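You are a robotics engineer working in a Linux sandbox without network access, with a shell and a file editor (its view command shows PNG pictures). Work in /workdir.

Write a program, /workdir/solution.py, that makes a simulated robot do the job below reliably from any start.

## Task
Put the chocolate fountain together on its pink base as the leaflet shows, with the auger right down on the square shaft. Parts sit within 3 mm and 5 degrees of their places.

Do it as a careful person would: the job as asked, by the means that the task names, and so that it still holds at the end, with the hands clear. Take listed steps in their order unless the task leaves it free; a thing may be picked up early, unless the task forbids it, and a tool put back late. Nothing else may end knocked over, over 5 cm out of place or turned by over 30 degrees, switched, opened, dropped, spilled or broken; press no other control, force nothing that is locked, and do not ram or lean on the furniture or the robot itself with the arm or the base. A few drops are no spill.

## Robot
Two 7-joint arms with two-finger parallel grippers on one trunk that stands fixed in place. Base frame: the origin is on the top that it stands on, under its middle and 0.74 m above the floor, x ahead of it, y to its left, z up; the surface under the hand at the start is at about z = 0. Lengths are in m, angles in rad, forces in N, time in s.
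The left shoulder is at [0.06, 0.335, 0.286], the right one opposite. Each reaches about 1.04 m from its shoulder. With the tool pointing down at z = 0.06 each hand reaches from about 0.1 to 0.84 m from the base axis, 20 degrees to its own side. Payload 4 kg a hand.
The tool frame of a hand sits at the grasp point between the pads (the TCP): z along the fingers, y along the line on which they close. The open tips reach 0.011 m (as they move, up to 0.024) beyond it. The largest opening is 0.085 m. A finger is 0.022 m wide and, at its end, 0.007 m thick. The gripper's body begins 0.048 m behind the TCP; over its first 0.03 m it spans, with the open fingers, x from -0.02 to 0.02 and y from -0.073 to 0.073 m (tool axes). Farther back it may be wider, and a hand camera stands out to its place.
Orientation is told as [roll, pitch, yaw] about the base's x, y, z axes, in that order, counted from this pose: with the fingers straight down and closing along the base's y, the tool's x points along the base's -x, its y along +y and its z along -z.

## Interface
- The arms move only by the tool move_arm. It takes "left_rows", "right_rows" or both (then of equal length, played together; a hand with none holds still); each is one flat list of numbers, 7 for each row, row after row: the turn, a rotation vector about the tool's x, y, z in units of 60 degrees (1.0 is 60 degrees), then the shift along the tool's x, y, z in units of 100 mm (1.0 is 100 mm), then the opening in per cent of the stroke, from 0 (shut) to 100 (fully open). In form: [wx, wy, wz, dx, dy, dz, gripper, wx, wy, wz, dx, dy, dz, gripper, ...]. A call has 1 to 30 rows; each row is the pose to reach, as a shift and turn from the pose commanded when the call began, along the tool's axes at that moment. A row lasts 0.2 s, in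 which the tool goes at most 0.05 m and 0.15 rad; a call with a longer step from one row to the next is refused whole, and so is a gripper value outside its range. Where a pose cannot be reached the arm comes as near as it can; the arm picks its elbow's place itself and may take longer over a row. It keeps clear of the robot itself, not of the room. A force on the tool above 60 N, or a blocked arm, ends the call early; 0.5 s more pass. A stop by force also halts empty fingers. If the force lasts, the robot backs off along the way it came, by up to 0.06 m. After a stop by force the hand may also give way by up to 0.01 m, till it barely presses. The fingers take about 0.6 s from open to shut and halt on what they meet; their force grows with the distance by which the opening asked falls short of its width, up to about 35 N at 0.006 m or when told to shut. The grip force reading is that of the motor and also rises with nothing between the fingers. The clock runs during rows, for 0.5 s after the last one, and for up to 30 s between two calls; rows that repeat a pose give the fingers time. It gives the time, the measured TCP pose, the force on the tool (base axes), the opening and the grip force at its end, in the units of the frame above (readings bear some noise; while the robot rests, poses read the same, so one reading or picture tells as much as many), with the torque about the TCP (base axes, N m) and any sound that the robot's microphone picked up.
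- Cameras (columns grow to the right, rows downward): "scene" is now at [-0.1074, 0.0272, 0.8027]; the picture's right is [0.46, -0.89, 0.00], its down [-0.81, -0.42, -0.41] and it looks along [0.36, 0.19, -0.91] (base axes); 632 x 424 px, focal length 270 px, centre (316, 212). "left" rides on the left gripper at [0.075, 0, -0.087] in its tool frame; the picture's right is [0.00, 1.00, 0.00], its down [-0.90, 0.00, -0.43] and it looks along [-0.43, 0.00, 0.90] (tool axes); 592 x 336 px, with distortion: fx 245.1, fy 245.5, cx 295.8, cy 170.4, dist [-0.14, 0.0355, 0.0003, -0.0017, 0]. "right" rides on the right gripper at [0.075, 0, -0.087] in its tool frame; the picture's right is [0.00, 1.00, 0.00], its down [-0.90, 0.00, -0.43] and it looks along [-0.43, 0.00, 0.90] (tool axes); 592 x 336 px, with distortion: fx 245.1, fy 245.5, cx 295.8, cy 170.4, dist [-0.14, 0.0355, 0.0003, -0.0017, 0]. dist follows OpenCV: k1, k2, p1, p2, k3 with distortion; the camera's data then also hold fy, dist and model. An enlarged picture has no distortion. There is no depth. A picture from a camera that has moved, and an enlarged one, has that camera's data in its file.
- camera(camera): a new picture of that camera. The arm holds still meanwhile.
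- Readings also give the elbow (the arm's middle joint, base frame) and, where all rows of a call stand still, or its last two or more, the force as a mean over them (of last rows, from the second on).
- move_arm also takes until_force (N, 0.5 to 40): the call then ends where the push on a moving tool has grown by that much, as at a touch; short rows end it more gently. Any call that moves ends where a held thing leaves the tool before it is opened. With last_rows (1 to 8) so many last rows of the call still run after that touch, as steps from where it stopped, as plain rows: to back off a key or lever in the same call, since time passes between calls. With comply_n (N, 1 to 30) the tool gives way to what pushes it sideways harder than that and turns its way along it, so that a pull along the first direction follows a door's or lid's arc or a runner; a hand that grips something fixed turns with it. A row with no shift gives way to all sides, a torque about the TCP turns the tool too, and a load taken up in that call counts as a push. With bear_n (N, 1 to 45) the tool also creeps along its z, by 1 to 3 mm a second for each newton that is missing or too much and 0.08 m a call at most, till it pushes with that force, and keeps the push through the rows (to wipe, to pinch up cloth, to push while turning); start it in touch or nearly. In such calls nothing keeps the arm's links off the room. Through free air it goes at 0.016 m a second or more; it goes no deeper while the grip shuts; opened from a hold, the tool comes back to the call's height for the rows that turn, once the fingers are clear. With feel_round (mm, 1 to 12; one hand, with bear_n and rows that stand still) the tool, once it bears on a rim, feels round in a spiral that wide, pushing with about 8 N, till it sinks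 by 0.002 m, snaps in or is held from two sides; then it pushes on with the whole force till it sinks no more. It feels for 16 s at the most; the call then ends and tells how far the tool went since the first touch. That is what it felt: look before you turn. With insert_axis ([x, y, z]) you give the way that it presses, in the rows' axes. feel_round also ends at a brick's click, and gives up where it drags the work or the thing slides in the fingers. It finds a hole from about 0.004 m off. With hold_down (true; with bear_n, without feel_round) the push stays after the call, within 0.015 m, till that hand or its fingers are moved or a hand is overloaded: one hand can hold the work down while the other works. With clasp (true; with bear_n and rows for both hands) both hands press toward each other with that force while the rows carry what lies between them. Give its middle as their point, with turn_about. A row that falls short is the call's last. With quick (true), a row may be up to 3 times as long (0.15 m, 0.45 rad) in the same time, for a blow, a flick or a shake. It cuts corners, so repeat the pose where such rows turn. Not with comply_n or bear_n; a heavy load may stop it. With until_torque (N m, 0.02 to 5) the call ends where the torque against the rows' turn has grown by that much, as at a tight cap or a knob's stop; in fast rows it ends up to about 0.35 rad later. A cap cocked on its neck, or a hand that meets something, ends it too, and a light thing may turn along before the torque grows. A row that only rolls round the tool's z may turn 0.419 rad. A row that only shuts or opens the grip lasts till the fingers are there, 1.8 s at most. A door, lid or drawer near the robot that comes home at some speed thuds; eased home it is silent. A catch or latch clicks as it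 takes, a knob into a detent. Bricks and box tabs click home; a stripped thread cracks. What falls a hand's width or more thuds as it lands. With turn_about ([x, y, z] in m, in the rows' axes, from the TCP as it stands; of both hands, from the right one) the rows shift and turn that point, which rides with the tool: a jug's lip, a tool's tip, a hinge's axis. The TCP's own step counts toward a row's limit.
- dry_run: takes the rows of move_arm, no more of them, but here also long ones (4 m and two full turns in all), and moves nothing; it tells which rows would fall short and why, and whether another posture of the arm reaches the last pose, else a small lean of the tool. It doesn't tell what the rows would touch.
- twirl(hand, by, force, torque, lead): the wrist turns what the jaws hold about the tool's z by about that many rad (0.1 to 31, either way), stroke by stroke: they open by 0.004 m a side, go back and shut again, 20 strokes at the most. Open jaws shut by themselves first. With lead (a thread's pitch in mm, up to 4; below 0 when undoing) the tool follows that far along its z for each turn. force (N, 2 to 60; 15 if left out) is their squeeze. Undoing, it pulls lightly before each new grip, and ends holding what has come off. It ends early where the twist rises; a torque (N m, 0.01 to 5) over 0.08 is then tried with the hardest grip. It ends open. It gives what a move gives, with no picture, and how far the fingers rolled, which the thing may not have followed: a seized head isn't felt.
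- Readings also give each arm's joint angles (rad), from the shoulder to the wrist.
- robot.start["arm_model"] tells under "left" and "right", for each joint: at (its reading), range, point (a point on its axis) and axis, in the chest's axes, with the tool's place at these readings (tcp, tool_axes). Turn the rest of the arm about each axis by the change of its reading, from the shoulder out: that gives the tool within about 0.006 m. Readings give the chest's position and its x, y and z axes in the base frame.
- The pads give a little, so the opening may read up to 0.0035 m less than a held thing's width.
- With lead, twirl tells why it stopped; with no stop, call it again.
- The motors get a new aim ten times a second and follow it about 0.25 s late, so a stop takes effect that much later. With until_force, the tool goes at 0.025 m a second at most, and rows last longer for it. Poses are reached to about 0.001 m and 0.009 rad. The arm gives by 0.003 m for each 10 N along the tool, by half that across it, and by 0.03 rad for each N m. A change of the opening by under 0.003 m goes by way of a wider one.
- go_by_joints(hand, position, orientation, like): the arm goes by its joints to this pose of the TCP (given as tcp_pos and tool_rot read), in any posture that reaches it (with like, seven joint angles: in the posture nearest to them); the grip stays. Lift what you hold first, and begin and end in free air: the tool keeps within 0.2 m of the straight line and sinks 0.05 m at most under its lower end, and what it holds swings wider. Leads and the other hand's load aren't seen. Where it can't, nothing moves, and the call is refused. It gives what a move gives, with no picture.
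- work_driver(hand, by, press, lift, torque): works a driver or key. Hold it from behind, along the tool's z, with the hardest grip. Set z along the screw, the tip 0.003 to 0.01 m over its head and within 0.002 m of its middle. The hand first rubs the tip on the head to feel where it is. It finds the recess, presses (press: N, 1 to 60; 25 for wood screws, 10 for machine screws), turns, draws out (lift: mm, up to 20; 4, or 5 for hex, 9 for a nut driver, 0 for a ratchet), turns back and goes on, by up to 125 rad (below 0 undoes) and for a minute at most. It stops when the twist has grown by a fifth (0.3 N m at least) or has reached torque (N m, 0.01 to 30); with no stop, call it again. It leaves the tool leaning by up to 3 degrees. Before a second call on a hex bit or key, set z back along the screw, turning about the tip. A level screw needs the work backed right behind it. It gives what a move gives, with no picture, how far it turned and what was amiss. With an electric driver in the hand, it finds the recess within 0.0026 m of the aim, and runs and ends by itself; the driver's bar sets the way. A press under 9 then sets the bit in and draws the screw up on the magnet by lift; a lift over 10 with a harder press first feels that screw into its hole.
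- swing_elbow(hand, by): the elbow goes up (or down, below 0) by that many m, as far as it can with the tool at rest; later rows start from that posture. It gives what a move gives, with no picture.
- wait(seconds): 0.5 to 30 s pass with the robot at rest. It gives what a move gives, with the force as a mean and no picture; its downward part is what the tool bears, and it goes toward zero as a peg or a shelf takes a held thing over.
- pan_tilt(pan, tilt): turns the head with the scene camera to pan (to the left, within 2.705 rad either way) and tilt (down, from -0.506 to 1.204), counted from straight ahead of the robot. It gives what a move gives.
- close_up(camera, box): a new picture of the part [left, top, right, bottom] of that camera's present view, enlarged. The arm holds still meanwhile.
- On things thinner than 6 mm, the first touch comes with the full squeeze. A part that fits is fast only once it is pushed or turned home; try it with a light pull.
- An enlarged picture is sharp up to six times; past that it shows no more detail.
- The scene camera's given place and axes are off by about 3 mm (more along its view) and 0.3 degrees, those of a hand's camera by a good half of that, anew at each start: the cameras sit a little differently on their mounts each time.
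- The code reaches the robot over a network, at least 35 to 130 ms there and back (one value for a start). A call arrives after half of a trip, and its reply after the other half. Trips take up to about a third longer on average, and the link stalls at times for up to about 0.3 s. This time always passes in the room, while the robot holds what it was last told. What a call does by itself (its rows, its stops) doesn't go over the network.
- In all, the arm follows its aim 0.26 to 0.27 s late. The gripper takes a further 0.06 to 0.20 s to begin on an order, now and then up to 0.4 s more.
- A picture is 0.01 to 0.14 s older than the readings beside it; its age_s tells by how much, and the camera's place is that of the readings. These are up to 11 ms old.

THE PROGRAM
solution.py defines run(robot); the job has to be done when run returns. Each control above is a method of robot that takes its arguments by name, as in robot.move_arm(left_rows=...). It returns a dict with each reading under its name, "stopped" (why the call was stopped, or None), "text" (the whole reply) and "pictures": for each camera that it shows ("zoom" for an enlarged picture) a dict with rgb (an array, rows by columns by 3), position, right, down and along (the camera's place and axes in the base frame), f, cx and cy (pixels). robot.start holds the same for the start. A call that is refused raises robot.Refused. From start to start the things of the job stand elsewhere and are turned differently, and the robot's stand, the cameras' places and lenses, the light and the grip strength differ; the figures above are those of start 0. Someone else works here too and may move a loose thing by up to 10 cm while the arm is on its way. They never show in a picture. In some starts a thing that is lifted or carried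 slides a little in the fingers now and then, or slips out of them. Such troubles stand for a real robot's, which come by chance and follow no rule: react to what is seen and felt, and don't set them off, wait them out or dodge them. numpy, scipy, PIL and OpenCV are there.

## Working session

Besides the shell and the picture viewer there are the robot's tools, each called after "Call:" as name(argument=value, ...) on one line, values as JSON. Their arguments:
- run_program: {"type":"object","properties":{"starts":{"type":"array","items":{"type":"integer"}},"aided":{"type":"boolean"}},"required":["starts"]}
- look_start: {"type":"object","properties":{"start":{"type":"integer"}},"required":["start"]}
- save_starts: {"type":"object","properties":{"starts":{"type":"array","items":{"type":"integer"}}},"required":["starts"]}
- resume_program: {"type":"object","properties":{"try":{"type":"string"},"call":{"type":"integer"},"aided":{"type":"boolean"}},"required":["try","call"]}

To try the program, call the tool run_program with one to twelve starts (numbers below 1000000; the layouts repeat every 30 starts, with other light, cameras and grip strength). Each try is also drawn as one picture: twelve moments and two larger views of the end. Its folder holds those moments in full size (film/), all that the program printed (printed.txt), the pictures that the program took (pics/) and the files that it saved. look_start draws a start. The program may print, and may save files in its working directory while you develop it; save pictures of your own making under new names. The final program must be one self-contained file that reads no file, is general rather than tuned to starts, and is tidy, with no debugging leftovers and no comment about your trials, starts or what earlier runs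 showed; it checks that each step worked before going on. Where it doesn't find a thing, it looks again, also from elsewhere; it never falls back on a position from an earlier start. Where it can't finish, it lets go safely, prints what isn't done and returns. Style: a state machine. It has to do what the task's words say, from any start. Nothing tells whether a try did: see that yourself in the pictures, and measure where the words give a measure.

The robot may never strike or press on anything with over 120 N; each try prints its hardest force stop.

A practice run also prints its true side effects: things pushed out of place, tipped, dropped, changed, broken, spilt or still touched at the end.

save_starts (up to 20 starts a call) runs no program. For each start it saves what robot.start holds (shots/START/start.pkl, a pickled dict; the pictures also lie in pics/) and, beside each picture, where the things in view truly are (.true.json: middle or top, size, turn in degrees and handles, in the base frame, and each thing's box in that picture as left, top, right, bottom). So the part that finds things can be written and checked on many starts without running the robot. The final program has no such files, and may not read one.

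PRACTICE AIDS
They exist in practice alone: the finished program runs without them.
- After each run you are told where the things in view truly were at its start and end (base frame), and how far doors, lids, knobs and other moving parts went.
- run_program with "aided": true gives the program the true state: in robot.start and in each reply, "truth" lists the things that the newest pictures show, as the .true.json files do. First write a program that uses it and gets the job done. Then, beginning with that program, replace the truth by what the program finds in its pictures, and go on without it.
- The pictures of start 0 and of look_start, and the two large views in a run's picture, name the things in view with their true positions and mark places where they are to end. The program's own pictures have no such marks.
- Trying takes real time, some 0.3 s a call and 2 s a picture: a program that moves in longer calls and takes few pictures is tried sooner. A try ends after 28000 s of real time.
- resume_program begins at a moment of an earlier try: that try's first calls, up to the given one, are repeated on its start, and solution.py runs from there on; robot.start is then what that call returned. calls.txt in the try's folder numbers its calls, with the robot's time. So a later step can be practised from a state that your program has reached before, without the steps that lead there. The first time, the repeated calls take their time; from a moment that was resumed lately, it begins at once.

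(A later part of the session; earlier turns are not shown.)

```bash
cd /workdir; cat src/i_job.py
```

```text
# ---------------------------------------------------------------- the job

PATIENCE = 12        # how often a state may be entered for one part
GIVE = 0.0045        # how far the opening may differ from a held part's width
ASIDES = np.vstack([np.zeros((2, 3))] + [polar(radius, np.arange(count) * 2 * np.pi / count, 0)
                                         for radius, count in ((0.0015, 6), (0.003, 10))])


class Job:
    """The state machine. A state is a method that does its share of the work and returns the next state."""

    def __init__(self, robot):
        self.rig, self.room = Rig(robot), Room()
        self.planner, self.eyes = Planner(self.rig, self.room), Eyes(self.rig, self.room)
        self.done = self.searches = self.truings = 0
        self.upset = self.holding = False
        self.calibrations = dict.fromkeys(HANDS, 3)
        self.hand = self.grasp = self.plan = self.gauged_by = None

    @property
    def step(self):
        return self.plan.errand.step

    @property
    def part(self):
        return self.step.part

    @property
    def stack(self):
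        return PARTS[:self.done + 1]

    @property
    def anchor(self):
        """The part of the stack on which the next one is centred."""
        return {BASE: BASE, BASIN: BASIN, AUGER: BASIN, CROWN: CROWN}.get(self.stack[-1], TOWER)

    def target(self, part):
        """Where a part is to sit: as near to the base's axis as its play allows."""
        step, middle = STEP_OF[part], self.room.poses[self.anchor][:2, 3]
        way = self.room.poses[BASE][:2, 3] - middle
        return upright(*middle + unit(way) * min(np.linalg.norm(way), step.play * MM), step.seat * MM)

    def sits(self, part, pose):
        seat = self.target(part)
        return apart(seat, pose) < 0.005 and -0.012 < pose[2, 3] - seat[2, 3] < 0.005 and lean_of(pose) < 5 * DEG

    def load(self):
        """The pose of the part in the hand."""
        return self.rig.tool(self.hand) @ np.linalg.inv(self.grasp)

    # ------------------------------------------------------------ moving and looking

    def go(self, hand, joints, *load):
        self.gauged_by = None
        for _ in range(2):
            route = self.planner.route(hand, joints, *load)
            if route is not None and all(self.rig.swing(hand, posture) for posture in route[1:]):
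                return True
        return False

    def withdraw(self, hand, goal, pace, **guard):
        """Moves an empty hand straight toward a pose, as far as the arm has room."""
        self.rig.follow(hand, [self.planner.way_out(hand, goal)], pace, **guard)

    def park(self, *hands):
        for hand in hands:
            if abs(self.rig.joints(hand) - REST).max() > 0.1 and not self.go(hand, REST):
                self.withdraw(hand, shifted(self.rig.tool(hand), 0.1 * UP), 0.005, until_force=5)
                if not self.go(hand, REST):
                    raise GiveUp(f"the {hand} arm finds no way to its rest")

    def look_at(self, hand, part, ranges, earlier=(), slants=(8, 40)):
        """Brings a hand's camera to where it sees a part, turned well away from earlier views."""
        self.park(other(hand))
        pose = self.room.poses[part]
        joints, eyes, costs = self.planner.views(hand, carry(pose, UP * part.height * 0.7)[0], ranges, slants)
        if earlier:
            headings = np.arctan2(eyes[:, 1, 0], eyes[:, 0, 0])
            costs -= 3 * np.min([abs(wrap(headings - np.arctan2(eye[1, 0], eye[0, 0]))) for eye in earlier], 0)
        others = [thing for thing in self.room.poses if apart(self.room.poses[thing], pose) < 0.02]
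        best = [index for index in np.argsort(costs)[:40]
                if self.room.hides(carry(pose, part.skin), eyes[index, :3, 3], others).mean() < 0.15]
        return any(self.go(hand, joints[index]) for index in best[:3])

    def look_over(self, centre, nearest, places, earlier=()):
        """Brings a camera to where it sees most places round a centre, away from earlier eyes. Gives its hand."""
        for hand in HANDS if centre[1] > 0 else HANDS[::-1]:
            self.park(other(hand))
            joints, eyes, costs = self.planner.views(hand, centre, (nearest, nearest + 0.2), (0, 50))
            sights = eyes[:, :3, 3] - centre
            costs += 10 * np.linalg.norm(sights, axis=1)
            if earlier:
                costs -= 4 * np.arccos(np.clip(unit(sights) @ unit(earlier - centre).T, 0.5, 1).max(1))
            best = np.argsort(costs)[:40]
            costs[best] -= [6 * np.mean(~self.room.hides(places, centre + sights[index])) for index in best]
            if any(self.go(hand, joints[index]) for index in np.argsort(costs)[:3]):
                return hand
        return None

    def pursue(self, leads):
        """Follows the best leads with the hands' cameras, and enters the parts that it finds."""
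        for lead in sorted(leads, key=lambda lead: -lead.score)[:4 * len(self.room.lost)]:
            if lead.part in self.room.lost and lead.pose is None:
                self.examine(lead)
            elif lead.part in self.room.lost and not self.room.clashes(lead.part, lead.pose):
                self.confirm(lead.part, lead.pose)

    def sweep(self, centre, places):
        """Scans the table round a centre with a hand's camera. Tells which of some places need no other look."""
        hand = self.look_over(centre, 0.36, places)
        if not hand:
            return np.ones(len(places), bool)
        seen = self.eyes.sees(self.rig.view(hand), places)
        tile = self.eyes.free_places(centre[:2] - 0.2, centre[:2] + 0.2, 0.003)
        self.pursue([lead for lead in self.eyes.scan(hand, [tile], self.upset) if lead.score > 0.42])
        return seen

    def examine(self, lead):
        """Looks from three sides for a part that may lie anyhow."""
        part, views, eyes, fits = lead.part, [], [], []
        ring = lead.centre + polar(lead.reach + 0.6 * part.size, np.arange(12) * np.pi / 6,
                                   np.resize((-0.6, 0.6), 12) * part.size)
        while len(views) < 3 and (hand := self.look_over(lead.centre, 0.16 + lead.reach, ring, eyes)):
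            views.append((self.eyes.explain(self.rig.zoom(hand, ring), self.stack), self.eyes.blocker()))
            eyes.append(views[-1][0].eye)
        while len(views) > 1 and len(fits) < 3 and not any(fit.worth() > 0.47 for fit in fits):
            fits.append(self.eyes.rummage(lead, views))
        best = max(fits, key=Fit.worth, default=None)
        if best and best.worth() > 0.47:
            self.room.enter(part, settled(part, best.pose))
        elif best and best.worth() > 0.25:
            self.confirm(part, settled(part, best.pose), eyes)

    def confirm(self, part, pose, earlier=()):
        """Enters a part where it seems to be, if it is seen there from yet another side."""
        hand = self.look_over(part.middle(pose), 0.2, carry(pose, part.skin), earlier)
        fit = hand and self.eyes.refit(hand, part, pose, 0.025)
        if fit and fit.worth() > 0.38:
            self.room.enter(part, settled(part, fit.pose))

    def lose(self, *parts):
        self.room.lost.update(parts)
        self.searches = 0
        return self.find

    def follow_stack(self):
        """Enters how far the head camera has seen the stack go since it last looked."""
        part, seen = self.stack[:2][-1], self.eyes.stack(self.stack)
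        if seen is not None and apart(self.room.poses[part], seen) > 0.004:
            self.eyes.move(self.stack, self.room.poses[part], seen)

    def check_auger(self):
        """A bare auger is easily knocked askew. Then it counts as not yet put on."""
        if self.stack[-1] is AUGER:
            self.park(*HANDS)
            if not self.eyes.standing("scene", AUGER, self.room.poses[AUGER], 0.003):
                self.done, self.upset = self.done - 1, True
                self.room.lost.add(AUGER)

    def centre(self, aside):
        """Moves the part level to the stack's axis, or a little aside of it."""
        for _ in range(3):
            way = (self.target(self.part)[:3, 3] + aside - self.load()[:3, 3]) * (1, 1, 0)
            if abs(way).max() < 0.6 * MM or not self.rig.shift(self.hand, way, 0.004, until_force=4):
                break

    def lower(self, height, aside, force=4):
        """Brings the part's foot straight down to a height, and tells whether it touched something before that."""
        drop = self.load()[2, 3] - height
        stages = int(np.ceil(drop / 0.034))
        for _ in range(stages):
            self.centre(aside)
            if not self.rig.shift(self.hand, -UP * drop / stages, 0.0012, until_force=force):
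                return True
        return False

    def spin(self, angle, rows, **guard):
        """Turns the part about its own axis, and tells whether nothing stopped it."""
        turns = upright(0, 0, 0, np.linspace(0, angle, rows + 1)[1:])
        return self.rig.play(self.hand, self.load() @ turns @ self.grasp, **guard)

    def twist(self, angle):
        """Turns the auger under a light push, and tells whether its socket has dropped on the shaft or caught it."""
        start = self.load()
        for _ in range(2):
            down = -self.rig.tool(self.hand)[2, :3]
            if not self.spin(angle / 2, 25, bear_n=7, insert_axis=down.tolist(), until_torque=0.12):
                self.spin(-np.sign(angle) * 7 * DEG, 1)
                return True
            if self.load()[2, 3] < start[2, 3] - 0.006:
                return True
        return False

    def shut(self):
        """Shuts the fingers, which centre the part between them, and tells by their opening whether they hold it."""
        seen = np.linalg.inv(self.rig.tool(self.hand)) @ self.room.poses[self.part]
        between = self.grasp[:3, 3] if self.step.wall else UP * self.step.fingertip * MM
        self.grasp = np.linalg.inv(shifted(seen, (0, -carry(seen, between)[0, 1], 0)))
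        self.rig.grip(self.hand, 0)
        self.holding = abs(self.rig.opening(self.hand) - self.step.width * MM) < GIVE
        return self.holding

    def check_hold(self):
        if self.rig.opening(self.hand) < self.step.width * MM - GIVE:
            raise Dropped

    def measure_hold(self, right):
        """Measures how the part sits in the fingers and, if asked, sets it upright. Tells whether it was made out."""
        self.check_hold()
        self.room.poses[self.part] = self.load()
        fit = self.eyes.held(self.hand, self.part, self.grasp)
        if fit.sound():
            self.grasp = np.linalg.inv(fit.pose) @ self.rig.tool(self.hand)
        if right and lean_of(self.load()) > 0.8 * DEG:
            self.rig.follow(self.hand, [stood_up(self.load()) @ self.grasp], 0.01)
        return fit.match > 0.28 or self.part is AUGER

    def touch_down(self):
        """Lowers the part till it bears on something."""
        height = carry(self.load(), self.part.skin)[:, 2].min()
        if self.rig.shift(self.hand, -UP * max(height - 0.015, 0), 0.005, until_force=4):
            self.rig.shift(self.hand, -UP * (min(height, 0.015) + 0.01), 0.0012, until_force=2.5)

    def let_go(self, opening):
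        self.rig.grip(self.hand, opening)
        self.holding = False
        self.withdraw(self.hand, withdrawn(self.step, self.rig.tool(self.hand)), 0.012)

    # ------------------------------------------------------------ states: finding

    def survey(self):
        """Parks the arms out of the head camera's way, and finds the table and the leaflet."""
        self.room.ends, self.room.far = (-0.4, 0.4), 0.7
        for hand in HANDS:
            tool = self.rig.tool(hand)
            self.rig.follow(hand, [shifted(tool, UP * max(0.36 - tool[2, 3], 0))], 0.04)
            span = self.rig.arms[hand].balls(self.rig.joints(hand), STROKE)[0][:, 1]
            self.room.ends = min(self.room.ends[0], span.min() - 0.06), max(self.room.ends[1], span.max() + 0.06)
        self.park(*HANDS)
        for pan, tilt in ((0, 1.1), (0.3, 1.0), (-0.3, 1.0), (0, 0.9)):
            picture = self.rig.turn_head(pan, tilt)
            table = find_table(picture)
            if table:
                self.room.ends, self.room.far = table
                self.room.leaflet = find_leaflet(picture, self.room)
            if self.room.leaflet is not None:
                return self.find
        raise GiveUp("the table and the leaflet were not found")

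    def find(self):
        """Looks for the missing parts with the head camera, and with a hand's camera round where they last were."""
        self.park(*HANDS)
        self.searches += 1
        if self.searches > 3:
            raise GiveUp("not found: " + ", ".join(part.name for part in self.room.missing()))
        former = {part: self.room.poses.pop(part) for part in self.room.missing() if part in self.room.poses}
        leads = self.eyes.scan("scene", self.eyes.tiles(), self.upset)
        self.pursue([lead for lead in leads if lead.pose is not None])
        for part, pose in former.items():
            if part in self.room.lost and part.lowest(pose) < 0.01:
                self.sweep(pose[:3, 3], pose[:3, 3] * (1, 1, 0) + grid((-0.08, -0.08), (0.08, 0.08), 0.02))
        leads = [lead for lead in leads if lead.pose is None]
        if self.upset and BASE in self.room.poses:
            foot, heights = self.room.poses[BASE][:3, 3], (0.056, 0.22 if TOWER in self.stack else 0.1)
            leads += [Lead(0.39, part, foot + UP * np.mean(heights), 0.1, heights) for part in self.room.missing()]
            fit = self.stack[-1] is BASIN and AUGER in self.room.lost and self.eyes.askew(AUGER, self.target(AUGER))
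            if fit and fit.worth() > 0.3:
                self.confirm(AUGER, fit.pose)
        self.pursue(leads)
        return self.search if self.room.lost else self.prepare

    def search(self):
        """Looks for the missing parts with the hands' cameras, where the head camera does not see."""
        self.park(*HANDS)
        places = self.eyes.free_places((-1, -1), (1, 1), 0.02)
        unseen = places[~self.eyes.sees(self.rig.view("scene"), places)] if self.searches < 3 else places
        for _ in range(14):
            if not self.room.lost or len(unseen) < 3:
                break
            centre = unseen[(np.linalg.norm(unseen[:, None] - unseen, axis=-1) < 0.12).sum(1).argmax()]
            near = np.linalg.norm(unseen - centre, axis=1) < 0.2
            near[near] = self.sweep(centre, unseen[near])
            unseen = unseen[~near & (np.linalg.norm(unseen - centre, axis=1) > 0.03)]
        self.upset |= bool(self.room.lost)
        return self.find if self.room.lost else self.prepare

    def calibrate(self):
        """Looks at the base from all round, to learn how a hand's camera sits."""
        hand, fits = max(HANDS, key=self.calibrations.get), []
        self.calibrations[hand] -= 1
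        for ranges in ((0.22, 0.28), (0.14, 0.18)) * 2:
            if self.look_at(hand, BASE, ranges, [fit.picture.pose for fit in fits]):
                fits.append(self.eyes.standing(hand, BASE, self.room.poses[BASE], 0.012))
                if not fits[-1]:
                    return self.lose(BASE)
        if len(fits) > 2:
            pose, misfit = self.eyes.calibrate(hand, fits)
            if misfit < 0.5 * MM:
                if not self.rig.mounts["scene"].any():
                    self.eyes.shift_scene((pose - self.room.poses[BASE])[:3, 3])
                self.room.poses[BASE] = pose
                self.calibrations[hand], self.gauged_by = 0, hand
        return self.prepare

    # ------------------------------------------------------------ states: fetching

    def errands(self):
        """What may be done next, in order of choice. What has fallen on the stack or over is first stood aside."""
        poses = self.room.poses
        strays = [step for step in STEPS[self.done:] if step.part.lowest(poses[step.part]) > 0.05]
        step = max(strays, key=lambda stray: stray.part.middle(poses[stray.part])[2], default=STEPS[self.done])
        errand = Errand(step, poses[step.part], self.target(step.part), self.stack, False)
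        if lean_of(errand.start) > 40 * DEG:
            ways = [step.pinched(*waist) for waist in step.waists]
        else:
            ways = [replace(step, tilts=(0, 0, step.tilts[2]))]
        asides = [[replace(errand, aside=True, step=replace(way, slack=slack)) for way in ways] for slack in (24, 9)]
        return asides if strays or lean_of(errand.start) > 5 * DEG else [[errand]] + asides

    def prepare(self):
        """Chooses errand, hand and grasp."""
        if any(self.calibrations.values()):
            return self.calibrate
        poses = self.room.poses
        for part in PARTS[self.done + 1:]:
            if not self.sits(part, poses[part]):
                break
            poses[part] = upright(*poses[part][:2, 3], STEP_OF[part].seat * MM, yaw_of(poses[part]))
            self.done += 1
        else:
            return self.finish
        if gone := self.eyes.gone(PARTS[self.done + 1:] if self.done else PARTS):
            return self.lose(*gone)
        for errands in self.errands():
            plans = []
            for count in (600, 2000):
                if all(plan.cost > 6.5 for plan in plans):
                    plans += [self.planner.fetch(hand, errand, count) for hand in HANDS for errand in errands]
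            plan = min(plans, key=lambda plan: plan.cost + 0.5 * (plan.hand != self.gauged_by))
            if np.isfinite(plan.cost):
                self.plan, self.hand = plan, plan.hand
                return self.approach if plan.errand.aside else self.gauge
        self.upset = True
        return self.lose(*(part for part in PARTS[self.done + 1:] if apart(poses[part], errands[0].start) < 0.12))

    def gauge(self):
        """Measures the stack with the hand that is to put the next part on."""
        if self.gauged_by != self.hand:
            self.look_at(self.hand, self.anchor, (0.14, 0.22))
        fit = self.eyes.standing(self.hand, self.anchor, self.room.poses[self.anchor], 0.005)
        if not fit:
            self.park(self.hand)
            self.follow_stack()
            return self.prepare
        if self.anchor is not BASE or apart(fit.pose, self.room.poses[BASE]) > MM:
            self.room.poses[self.anchor] = fit.pose
        return self.approach

    def approach(self):
        """Brings the open fingers round the part, looking at it on the way."""
        part, hand, self.grasp = self.part, self.hand, self.plan.grasp
        self.park(other(hand))
        self.rig.grip(hand, self.step.spread)
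        if not self.go(hand, self.plan.joints):
            return self.prepare
        for distance in (0.035, 0.0):
            before = self.room.poses[part]
            fit = self.eyes.refit(hand, part, before, 0.012 if distance else 0.003)
            if not fit:
                self.rig.follow(hand, [backed(before @ self.grasp, HOVER)])
                return self.lose(part)
            spin = yaw_of(np.linalg.inv(fit.pose) @ before)
            self.grasp = upright(0, 0, 0, spin - wrap(spin, part.period) if part is BASIN else spin) @ self.grasp
            self.room.poses[part] = fit.pose
            tool = fit.pose @ self.grasp
            if distance:
                self.rig.follow(hand, [backed(tool, HOVER - 0.01)])
            self.rig.follow(hand, [backed(tool, distance)], 0.005, until_force=4)
            if offset(self.rig.tool(hand), backed(tool, distance))[0] > 0.004:
                self.rig.follow(hand, [backed(tool, HOVER)])
                return self.prepare
        return self.take

    def take(self):
        """Sees whether the stack has been moved, and shuts the fingers on the part."""
        if not self.plan.errand.aside:
            self.follow_stack()
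        if not self.shut():
            self.let_go(self.step.spread)
            return self.lose(self.part)
        self.truings = 4 if self.part in (TOWER, STABILISER) else 0
        return self.remove if self.plan.errand.aside else self.bring

    # ------------------------------------------------------------ states: putting on

    def bring(self):
        """Carries the part to above the stack."""
        self.plan.errand.seat = self.target(self.part)
        flight = self.planner.delivery(self.hand, self.plan.errand, self.grasp)
        if flight is None or not self.rig.follow(self.hand, flight @ self.grasp, 0.02):
            self.plan.lift = 0.05 * UP
            return self.remove
        return self.align

    def align(self):
        """Sets the part upright over the stack, wherever that and the part in the fingers have got to."""
        if not self.measure_hold(True) or (self.part is BASIN and self.eyes.stray_pink() > 0.025 ** 2):
            self.plan.lift = 0.045 * UP
            return self.remove
        if self.part is not BASIN:
            self.follow_stack()
        return self.insert

    def insert(self):
        """Lowers the part by touch. Where it catches, it is lifted a little and tried a little aside."""
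        seat, home = self.step.seat * MM, yaw_of(self.load())
        self.lower(self.step.entry * MM + 0.007, np.zeros(3))
        for aside in ASIDES:
            touched, caught = self.lower(seat - 0.008, aside), False
            if self.part is AUGER and self.load()[2, 3] > seat + self.step.run * MM:
                caught = self.twist(TWIST if abs(wrap(yaw_of(self.load()) - home)) < TWIST / 2 else -TWIST)
                touched = self.lower(seat - 0.008, aside, 6)
            self.check_hold()
            if not touched:
                break
            if self.load()[2, 3] < seat + (SAG + MM if caught else self.step.run * MM):
                return self.ease if self.part is AUGER else self.release
            self.rig.shift(self.hand, 0.004 * UP, 0.004)
        self.plan.lift = UP * (self.step.entry * MM + OVER - self.load()[2, 3])
        return self.remove

    def ease(self):
        """Turns the auger to both ends of its play on the square shaft, and leaves it halfway between them."""
        ends = []
        for way in (-1, 1):
            if self.spin(way * 36 * DEG, 28, until_torque=0.12):
                return self.insert
            ends.append(yaw_of(self.load()))
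        self.spin(wrap(ends[0] - ends[1]) / 2, 6)
        return self.release

    def release(self):
        self.let_go(self.rig.opening(self.hand) + 0.016)
        return self.verify

    def verify(self):
        """Checks that the part is in its seat, by one clear view or by two doubtful ones from different sides."""
        self.room.poses[self.part] = seat = self.target(self.part) @ upright(0, 0, 0, yaw_of(self.load()))
        self.gauged_by, self.plan.joints, sureness, earlier = self.hand, self.rig.joints(self.hand), 0.0, []
        for _ in range(4):
            if earlier:
                self.look_at(self.hand, self.part, (0.17, 0.26), earlier, (25, 55))
            earlier.append(self.rig.view(self.hand).pose)
            fit = self.eyes.standing(self.hand, self.part, seat, 0.003)
            sureness += fit.match if fit and self.sits(self.part, fit.pose) and abs(fit.rise) < 0.006 else 0
            if sureness > 0.5:
                self.room.poses[self.part] = upright(*fit.pose[:2, 3], seat[2, 3], yaw_of(seat))
                off_middle = self.truings and apart(fit.pose, seat) > (1.6 - 0.15 * self.truings) * MM
                return self.true_up if off_middle else self.prepare
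        return self.review

    def true_up(self):
        """Takes a part again that has much play and sits off the middle, to set it nearer to the base's axis."""
        self.truings -= 1
        tool = self.room.poses[self.part] @ self.grasp
        if not self.go(self.hand, self.plan.joints):
            return self.prepare
        if not self.rig.follow(self.hand, [backed(tool, HOVER - 0.02), tool], 0.005, until_force=4) or not self.shut():
            self.truings = 0
            return self.release
        self.rig.shift(self.hand, 0.003 * UP, 0.003)
        return self.insert

    # ------------------------------------------------------------ states: putting right

    def remove(self):
        """Lifts the part out and carries it to above a free place on the table."""
        if self.rig.shift(self.hand, self.plan.lift, 0.005, until_force=12):
            self.measure_hold(False)
            errand = replace(self.plan.errand, start=self.load())
            landings = self.planner.landing(self.hand, errand, self.grasp)
            if any(self.go(self.hand, joints, (self.part,), self.grasp) for joints in landings):
                return self.set_down
        self.touch_down()
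        return self.recover

    def set_down(self):
        """Stands the part on the table, or lets it tip on to its foot or its side."""
        self.measure_hold(lean_of(self.load()) < (5 if self.step.steady else 40) * DEG)
        self.touch_down()
        self.room.poses[self.part] = pose = self.load()
        self.let_go(self.step.spread)
        fit = lean_of(pose) < 5 * DEG and self.eyes.standing(self.hand, self.part, upright(*pose[:2, 3]), 0.008)
        if not fit:
            return self.review
        self.room.poses[self.part] = fit.pose
        self.check_auger()
        return self.lose() if self.room.lost else self.prepare

    def recover(self):
        """The part is out of the fingers. If it was on its way down, it may have dropped into its seat."""
        threaded = apart(self.load(), self.target(self.part)) < 0.005 and not self.plan.errand.aside
        self.let_go(self.step.spread)
        return self.verify if threaded and self.part is not AUGER else self.review

    def review(self):
        """The part has fallen, and may have knocked others: draws back and sees what is still in place."""
        self.upset = True
        self.room.lost.add(self.part)
        self.room.poses.pop(self.part, None)
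        tool = self.rig.tool(self.hand)
        self.withdraw(self.hand, shifted(tool, UP * max(0.25 - tool[2, 3], 0)), 0.005, until_force=5)
        self.park(*HANDS)
        self.follow_stack()
        self.check_auger()
        known = [part for part in PARTS[self.done + 1:] if part not in self.room.lost]
        return self.lose(*self.eyes.gone(known))

    def finish(self):
        self.park(*HANDS)
        print("The fountain is together.")

    def abandon(self, reason):
        """Says what is not done, lets go of what it holds, and draws the arms back."""
        print(f"Stopped: {reason}. Not put on: {', '.join(part.name for part in PARTS[self.done + 1:]) or 'nothing'}.")
        with suppress(GiveUp, Dropped, self.rig.robot.Refused):
            if self.holding:
                self.touch_down()
                self.let_go(self.step.spread)
            self.park(*HANDS)


def run(robot):
    job, visits = Job(robot), Counter()
    state = job.survey
    while state:
        visits[state, job.done] += 1
        try:
            if visits[state, job.done] > PATIENCE:
                raise GiveUp(f"no progress at '{state.__name__}'")
            state = state()
        except Dropped:
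            state = job.recover
        except (GiveUp, robot.Refused) as reason:
            state = job.abandon(reason)
```

```bash
cd /workdir; cat src/h_eyes.py; cat src/a_base.py | head -40
```

```text
class Eyes:
    """Finds the parts, measures them, and learns how the cameras sit on their mounts."""

    def __init__(self, rig, room):
        self.rig, self.room = rig, room

    def robot_balls(self):
        balls = [arm.balls(self.rig.joints(hand), self.rig.opening(hand)) for hand, arm in self.rig.arms.items()]
        balls += [(foot + np.outer((0.03, 0.1, 0.17, 0.24), UP), np.full(4, 0.058))
                  for foot in [arm.foot for arm in self.rig.arms.values()] + [0 * UP]]
        return map(np.concatenate, zip(*balls))

    def blocker(self, but=()):
        """A test of what the robot and the known things hide from an eye."""
        centres, radii = self.robot_balls()
        return lambda points, eye: self.room.hides(points, eye, but) | behind_balls(points, eye, centres, 0.85 * radii)

    def in_sight(self, camera, part, pose):
        """The share of a part that nothing hides from a camera."""
        view, points = self.rig.view(camera), carry(pose, part.skin)
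        return (view.shows(points) & ~self.blocker((part,))(points, view.eye)).mean()

    def sees(self, view, places):
        """At which places on the table a part would be in full view."""
        points = (places[:, None] + polar(0.025, np.arange(4) * np.pi / 2, 0.015)).reshape(-1, 3)
        return (view.shows(points) & ~self.blocker()(points, view.eye)).reshape(-1, 4).all(1)

    def explain(self, picture, stack=()):
        """Rules out what is known in a picture. On the stack only its own edges are ruled out."""
        room, grain = self.room, max(picture.eye[2], 0.15) / picture.focal[0]
        skins = {part: carry(pose, part.skin) for part, pose in room.poses.items()}
        skins = {part: skin for part, skin in skins.items() if picture.shows(skin, -100).any()}
        heap = picture.cover(*(skins[part] for part in stack if part in skins))
        known = picture.cover(*(skin for part, skin in skins.items() if part not in stack))
        table = grid((room.far - TABLE_DEPTH + 0.01, room.ends[0] + 0.01), (room.far - 0.01, room.ends[1] - 0.01), 0.01)
        board = carry(room.leaflet, room.LEAFLET)
        known |= picture.cover(board) if picture.faces(board).all() else 0
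        for centre, radius in zip(*self.robot_balls()):
            if picture.faces(centre) and picture.shows(centre, -300):
                pixel = picture.project(centre).astype(int).tolist()
                cv2.circle(known, pixel, int(0.9 * radius / picture.grain(centre)), 1, -1)
        lines = np.zeros_like(known)
        for part in stack:
            points = carry(room.poses[part], part.edges(local(room.poses[part], picture.eye)[0], grain)[0])
            points = points[picture.shows(points) & ~room.hides(points, picture.eye, (part,))]
            lines[tuple(np.rint(picture.project(points)).astype(int).T[::-1])] = 1
        known, heap, lines = (cv2.dilate(mask, np.ones((int(width / grain) | 1,) * 2))
                              for mask, width in ((known, 0.006), (heap, 0.006), (lines, 0.003)))
        picture.novel = np.float32(1 - (known | lines))
        picture.unknown = (1 - picture.green) * (1 - (known | heap)) * picture.cover(table[picture.shows(table, -50)])
        picture.green[(known | heap) > 0] = 0.5
        return picture

    def zoom(self, camera, part, pose, reach):
        """An enlarged picture of all that lies within reach of a part's pose."""
        points = carry(pose, part.skin)[:, None] + reach * np.vstack([np.eye(3), -np.eye(3)])
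        return self.rig.zoom(camera, points.reshape(-1, 3))

    def fitter(self, camera, part, pose, reach):
        return Fitter(self.zoom(camera, part, pose, reach), part, pose, self.blocker((part,)))

    def standing(self, camera, part, pose, reach):
        fit = self.fitter(camera, part, pose, reach).standing(pose, reach)
        return fit if fit.sound() else None

    def refit(self, camera, part, pose, reach):
        """Fits a loose part afresh, whether it stands on the table or lies anyhow."""
        if lean_of(pose) < DEG and pose[2, 3] < 0.01:
            return self.standing(camera, part, pose, reach)
        fit = tumbled([self.fitter(camera, part, pose, 0.01)], pose, 0.002, 0.02)
        return fit if fit.worth() > 0.3 and not self.room.pierces(part, fit.pose) else None

    def free_places(self, low, high, step):
        """Points between two corners that are on the table and clear of the known things."""
        far, ends = self.room.far, self.room.ends
        places = grid(np.maximum(low, (far - TABLE_DEPTH, ends[0])), np.minimum(high, (far, ends[1])), step)
        return places[self.room.distance(places + 0.01 * UP) > 0.005]

    def tiles(self):
        cuts = np.linspace(*self.room.ends, 4)
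        return [self.free_places((near, low), (far, high), 0.003)
                for near, far in ((-1, 0.27), (0.27, 1)) for low, high in zip(cuts, cuts[1:])]

    def scan(self, camera, tiles, fallen):
        """Gives leads to missing parts on some tiles. If none can have fallen, it enters those it sees clearly."""
        room, guesses, views, leads = self.room, [], [], []
        for places in filter(len, tiles):
            picture = self.rig.zoom(camera, np.vstack([places, places + AUGER.height * UP]))
            views.append((picture, places))
            for part in room.missing():
                poses = on_table(picture, part, places, (0,))
                poses = poses[~self.blocker()(part.middle(poses), picture.eye)]
                poses, scores = peaks(part, poses, spot(picture, part, poses), 3, 0.025)
                guesses += [(score, part, pose) for pose, score in zip(poses, scores)]
        for score, part, pose in sorted(guesses, key=lambda guess: -guess[0]):
            doubts = [lead for lead in leads if lead.part is part or apart(lead.pose, pose) < 0.02]
            if score > 0.3 and part in room.lost and len(doubts) < 2 and not room.clashes(part, pose):
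                fit = self.standing(camera, part, pose, 0.015 if part is STABILISER else 0.006)
                if fit and fit.match > 0.6 and not fallen:
                    room.enter(part, fit.pose)
                elif fit:
                    leads.append(Lead(1 + fit.match, part, part.middle(fit.pose), pose=fit.pose))
        for picture, places in views if fallen else ():
            self.explain(picture)
            for part in room.missing():
                poses, scores = home_in([picture], part, on_table(picture, part, places, RESTS[part]), False)
                if len(poses) and scores[0] > 0.33:
                    leads.append(Lead(scores[0], part, part.middle(poses[0])))
        return leads

    def rummage(self, lead, views):
        """The best fit of a part where a lead points, in views from several sides."""
        part, pool = lead.part, []
        for picture, _ in views:
            poses = lead.strewn()
            poses = peaks(part, poses, spot(picture, part, poses, 3.5 * MM), 100, 0.015)[0]
            poses = scatter(part, poses, 60, 0.004, True)
            depths = RANDOM.normal(0, 0.003 + 0.1 * np.ptp(lead.heights), (len(poses), 1))
            pool.append(shifted(poses, unit(picture.eye - part.middle(poses)) * depths))
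        poses = home_in([picture for picture, _ in views], part, np.concatenate(pool), True)[0]
        fitters = [Fitter(picture, part, poses[0], hidden) for picture, hidden in views]
        fits = [tumbled(fitters, pose, 0.02, 0.3) for pose in poses]
        fits = [fit for fit in fits if part.lowest(fit.pose) > -0.012 and not self.room.pierces(part, fit.pose)]
        return max(fits, key=Fit.worth, default=Fit(views[0][0], poses[0]))

    def askew(self, part, seat):
        """The best fit, in the head camera, of a part that leans with its foot still in its seat."""
        fitter = self.fitter("scene", part, seat, 0.03)
        poses = frame(seat[:3, 3], leaning(15 * DEG * RANDOM.random(20000)))
        poses = poses[np.argsort(-spot(fitter.picture, part, poses))[:12]]
        return max((tumbled([fitter], pose, 0.002, 0.02) for pose in poses), key=Fit.worth)

    def gone(self, parts):
        """Those of some parts that the head camera no longer sees standing in their places."""
        poses = self.room.poses
        parts = [part for part in parts
                 if lean_of(poses[part]) < DEG and self.in_sight("scene", part, poses[part]) > 0.7]
        if not parts:
            return []
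        picture = self.rig.zoom("scene", np.vstack([carry(poses[part], 1.3 * part.skin) for part in parts]))
        nearby = grid((-0.008, -0.008), (0.008, 0.008), 0.002)
        doubted = [part for part in parts if spot(picture, part, shifted(poses[part], nearby)).max() < 0.4]
        return [part for part in doubted
                if self.fitter("scene", part, poses[part], 0.01).standing(poses[part], 0.01).match < 0.25]

    def move(self, stack, start, end):
        """Enters that the stack has gone over the table as one of its parts did."""
        spin = about_z(wrap(yaw_of(end) - yaw_of(start), np.pi / 2))
        change = frame((end[:3, 3] - spin @ start[:3, 3]) * (1, 1, 0), spin)
        self.room.poses.update({part: change @ self.room.poses[part] for part in stack})

    def stack(self, stack):
        """Where the head camera sees the stack's widest part, at its place or within a hand's length of it."""
        part, poses = stack[:2][-1], self.room.poses
        start = poses[part]
        fit = self.standing("scene", part, start, 0.008)
        if fit and fit.match > 0.5:
            return fit.pose
        tries = shifted(start, grid((-0.13, -0.13), (0.13, 0.13), 0.003))
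        for pose, score in zip(*peaks(part, tries, spot(self.zoom("scene", part, start, 0.13), part, tries), 3, 0.025)):
            self.move(stack, start, pose)
            fit = score > 0.3 and self.standing("scene", part, poses[part], 0.006)
            self.move(stack, poses[part], start)
            if fit and fit.match > 0.5 and fit.cover > 0.45:
                return fit.pose
        return None

    def stray_pink(self):
        """The area round the base's place that has its colour, and that nothing known accounts for."""
        pose = self.room.poses[BASE]
        picture = self.explain(self.zoom("scene", BASE, pose, 0.13))
        return (picture.novel * (picture.hue < PINK)).sum() * picture.grain(pose[:3, 3]) ** 2

    def held(self, hand, part, grasp):
        """The part's fit in the fingers, in which it may have slid down a little."""
        pose = self.rig.tool(hand) @ np.linalg.inv(grasp)
        fitter = self.fitter(hand, part, pose, SAG)
        slides = np.arange({AUGER: 1, TOWER: 5}.get(part, 3)) * 0.005
        fits = [fitter.standing(shifted(pose, -slide * UP), 0.002) for slide in slides]
        best = np.argmax([fit.match for fit in fits] - 10 * slides)
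        slid = (fits[best].rise - MM) * pose[:3, 2] - slides[best] * UP
        if fits[best].match > min(0.55, fits[0].match + 0.12) and np.linalg.norm(slid) > 0.0025:
            return fitter.standing(shifted(pose, slid), 0.002)
        return fits[0]

    def shift_scene(self, by):
        """Corrects the head camera's place, and with it the places of the things that it has found."""
        self.rig.mounts["scene"][:3] += by @ self.rig.view("scene").given[:3, :3]
        self.room.poses.update({part: shifted(pose, by) for part, pose in self.room.poses.items()})

    def calibrate(self, camera, fits):
        """Finds the mount that makes all fits of one standing part agree. Gives its pose and the worst misfit."""
        start = frame(fits[0].pose[:3, 3] * (1, 1, 0), fits[0].pose[:3, :3])

        def misses(guess):
            for fit in fits:
                fit.picture.set_mount(guess[:6])
                pose = frame(start[:3, 3] + np.append(guess[6:], 0), fit.pose[:3, :3])
                yield fit.misses(pose) * fit.picture.grain(pose[:3, 3])

        def residuals(guess):
            return np.concatenate([miss / (0.07 * MM * np.sqrt(len(miss))) for miss in misses(guess)]
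                                  + [guess[:6] / np.repeat((0.002, 0.003), 3)])

        best = least_squares(residuals, np.zeros(8), x_scale=MM, max_nfev=8).x
        self.rig.mounts[camera] = best[:6]
        return shifted(start, np.append(best[6:], 0)), max(np.sqrt((miss ** 2).mean()) for miss in misses(best))


"""Put the chocolate fountain together on its pink base, in the leaflet's order.

Every part is a solid of revolution with a few ribs, so it is found and measured by fitting the
edges of its model to the pictures. A planner picks hand, grasp and posture for each part, and a
state machine fetches it, lowers it by touch and checks that it sits.
Lengths are in m and angles in rad; only the parts' drawings are written in mm.
"""
from collections import Counter
from contextlib import suppress
from dataclasses import dataclass, replace
from functools import lru_cache

import cv2
import numpy as np
from scipy.optimize import least_squares
from scipy.sparse.csgraph import shortest_path
from scipy.spatial.transform import Rotation

MM = 1e-3
DEG = np.pi / 180
HANDS = ("left", "right")
UP = np.array([0.0, 0.0, 1.0])
FINGERS_DOWN = np.diag([-1.0, 1.0, -1.0])


def other(hand):
    return HANDS[1 - HANDS.index(hand)]


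class GiveUp(Exception):
    """The job cannot go on."""


class Dropped(Exception):
    """The part has left the fingers."""


# ---------------------------------------------------------------- frames

def turn(vector):
```

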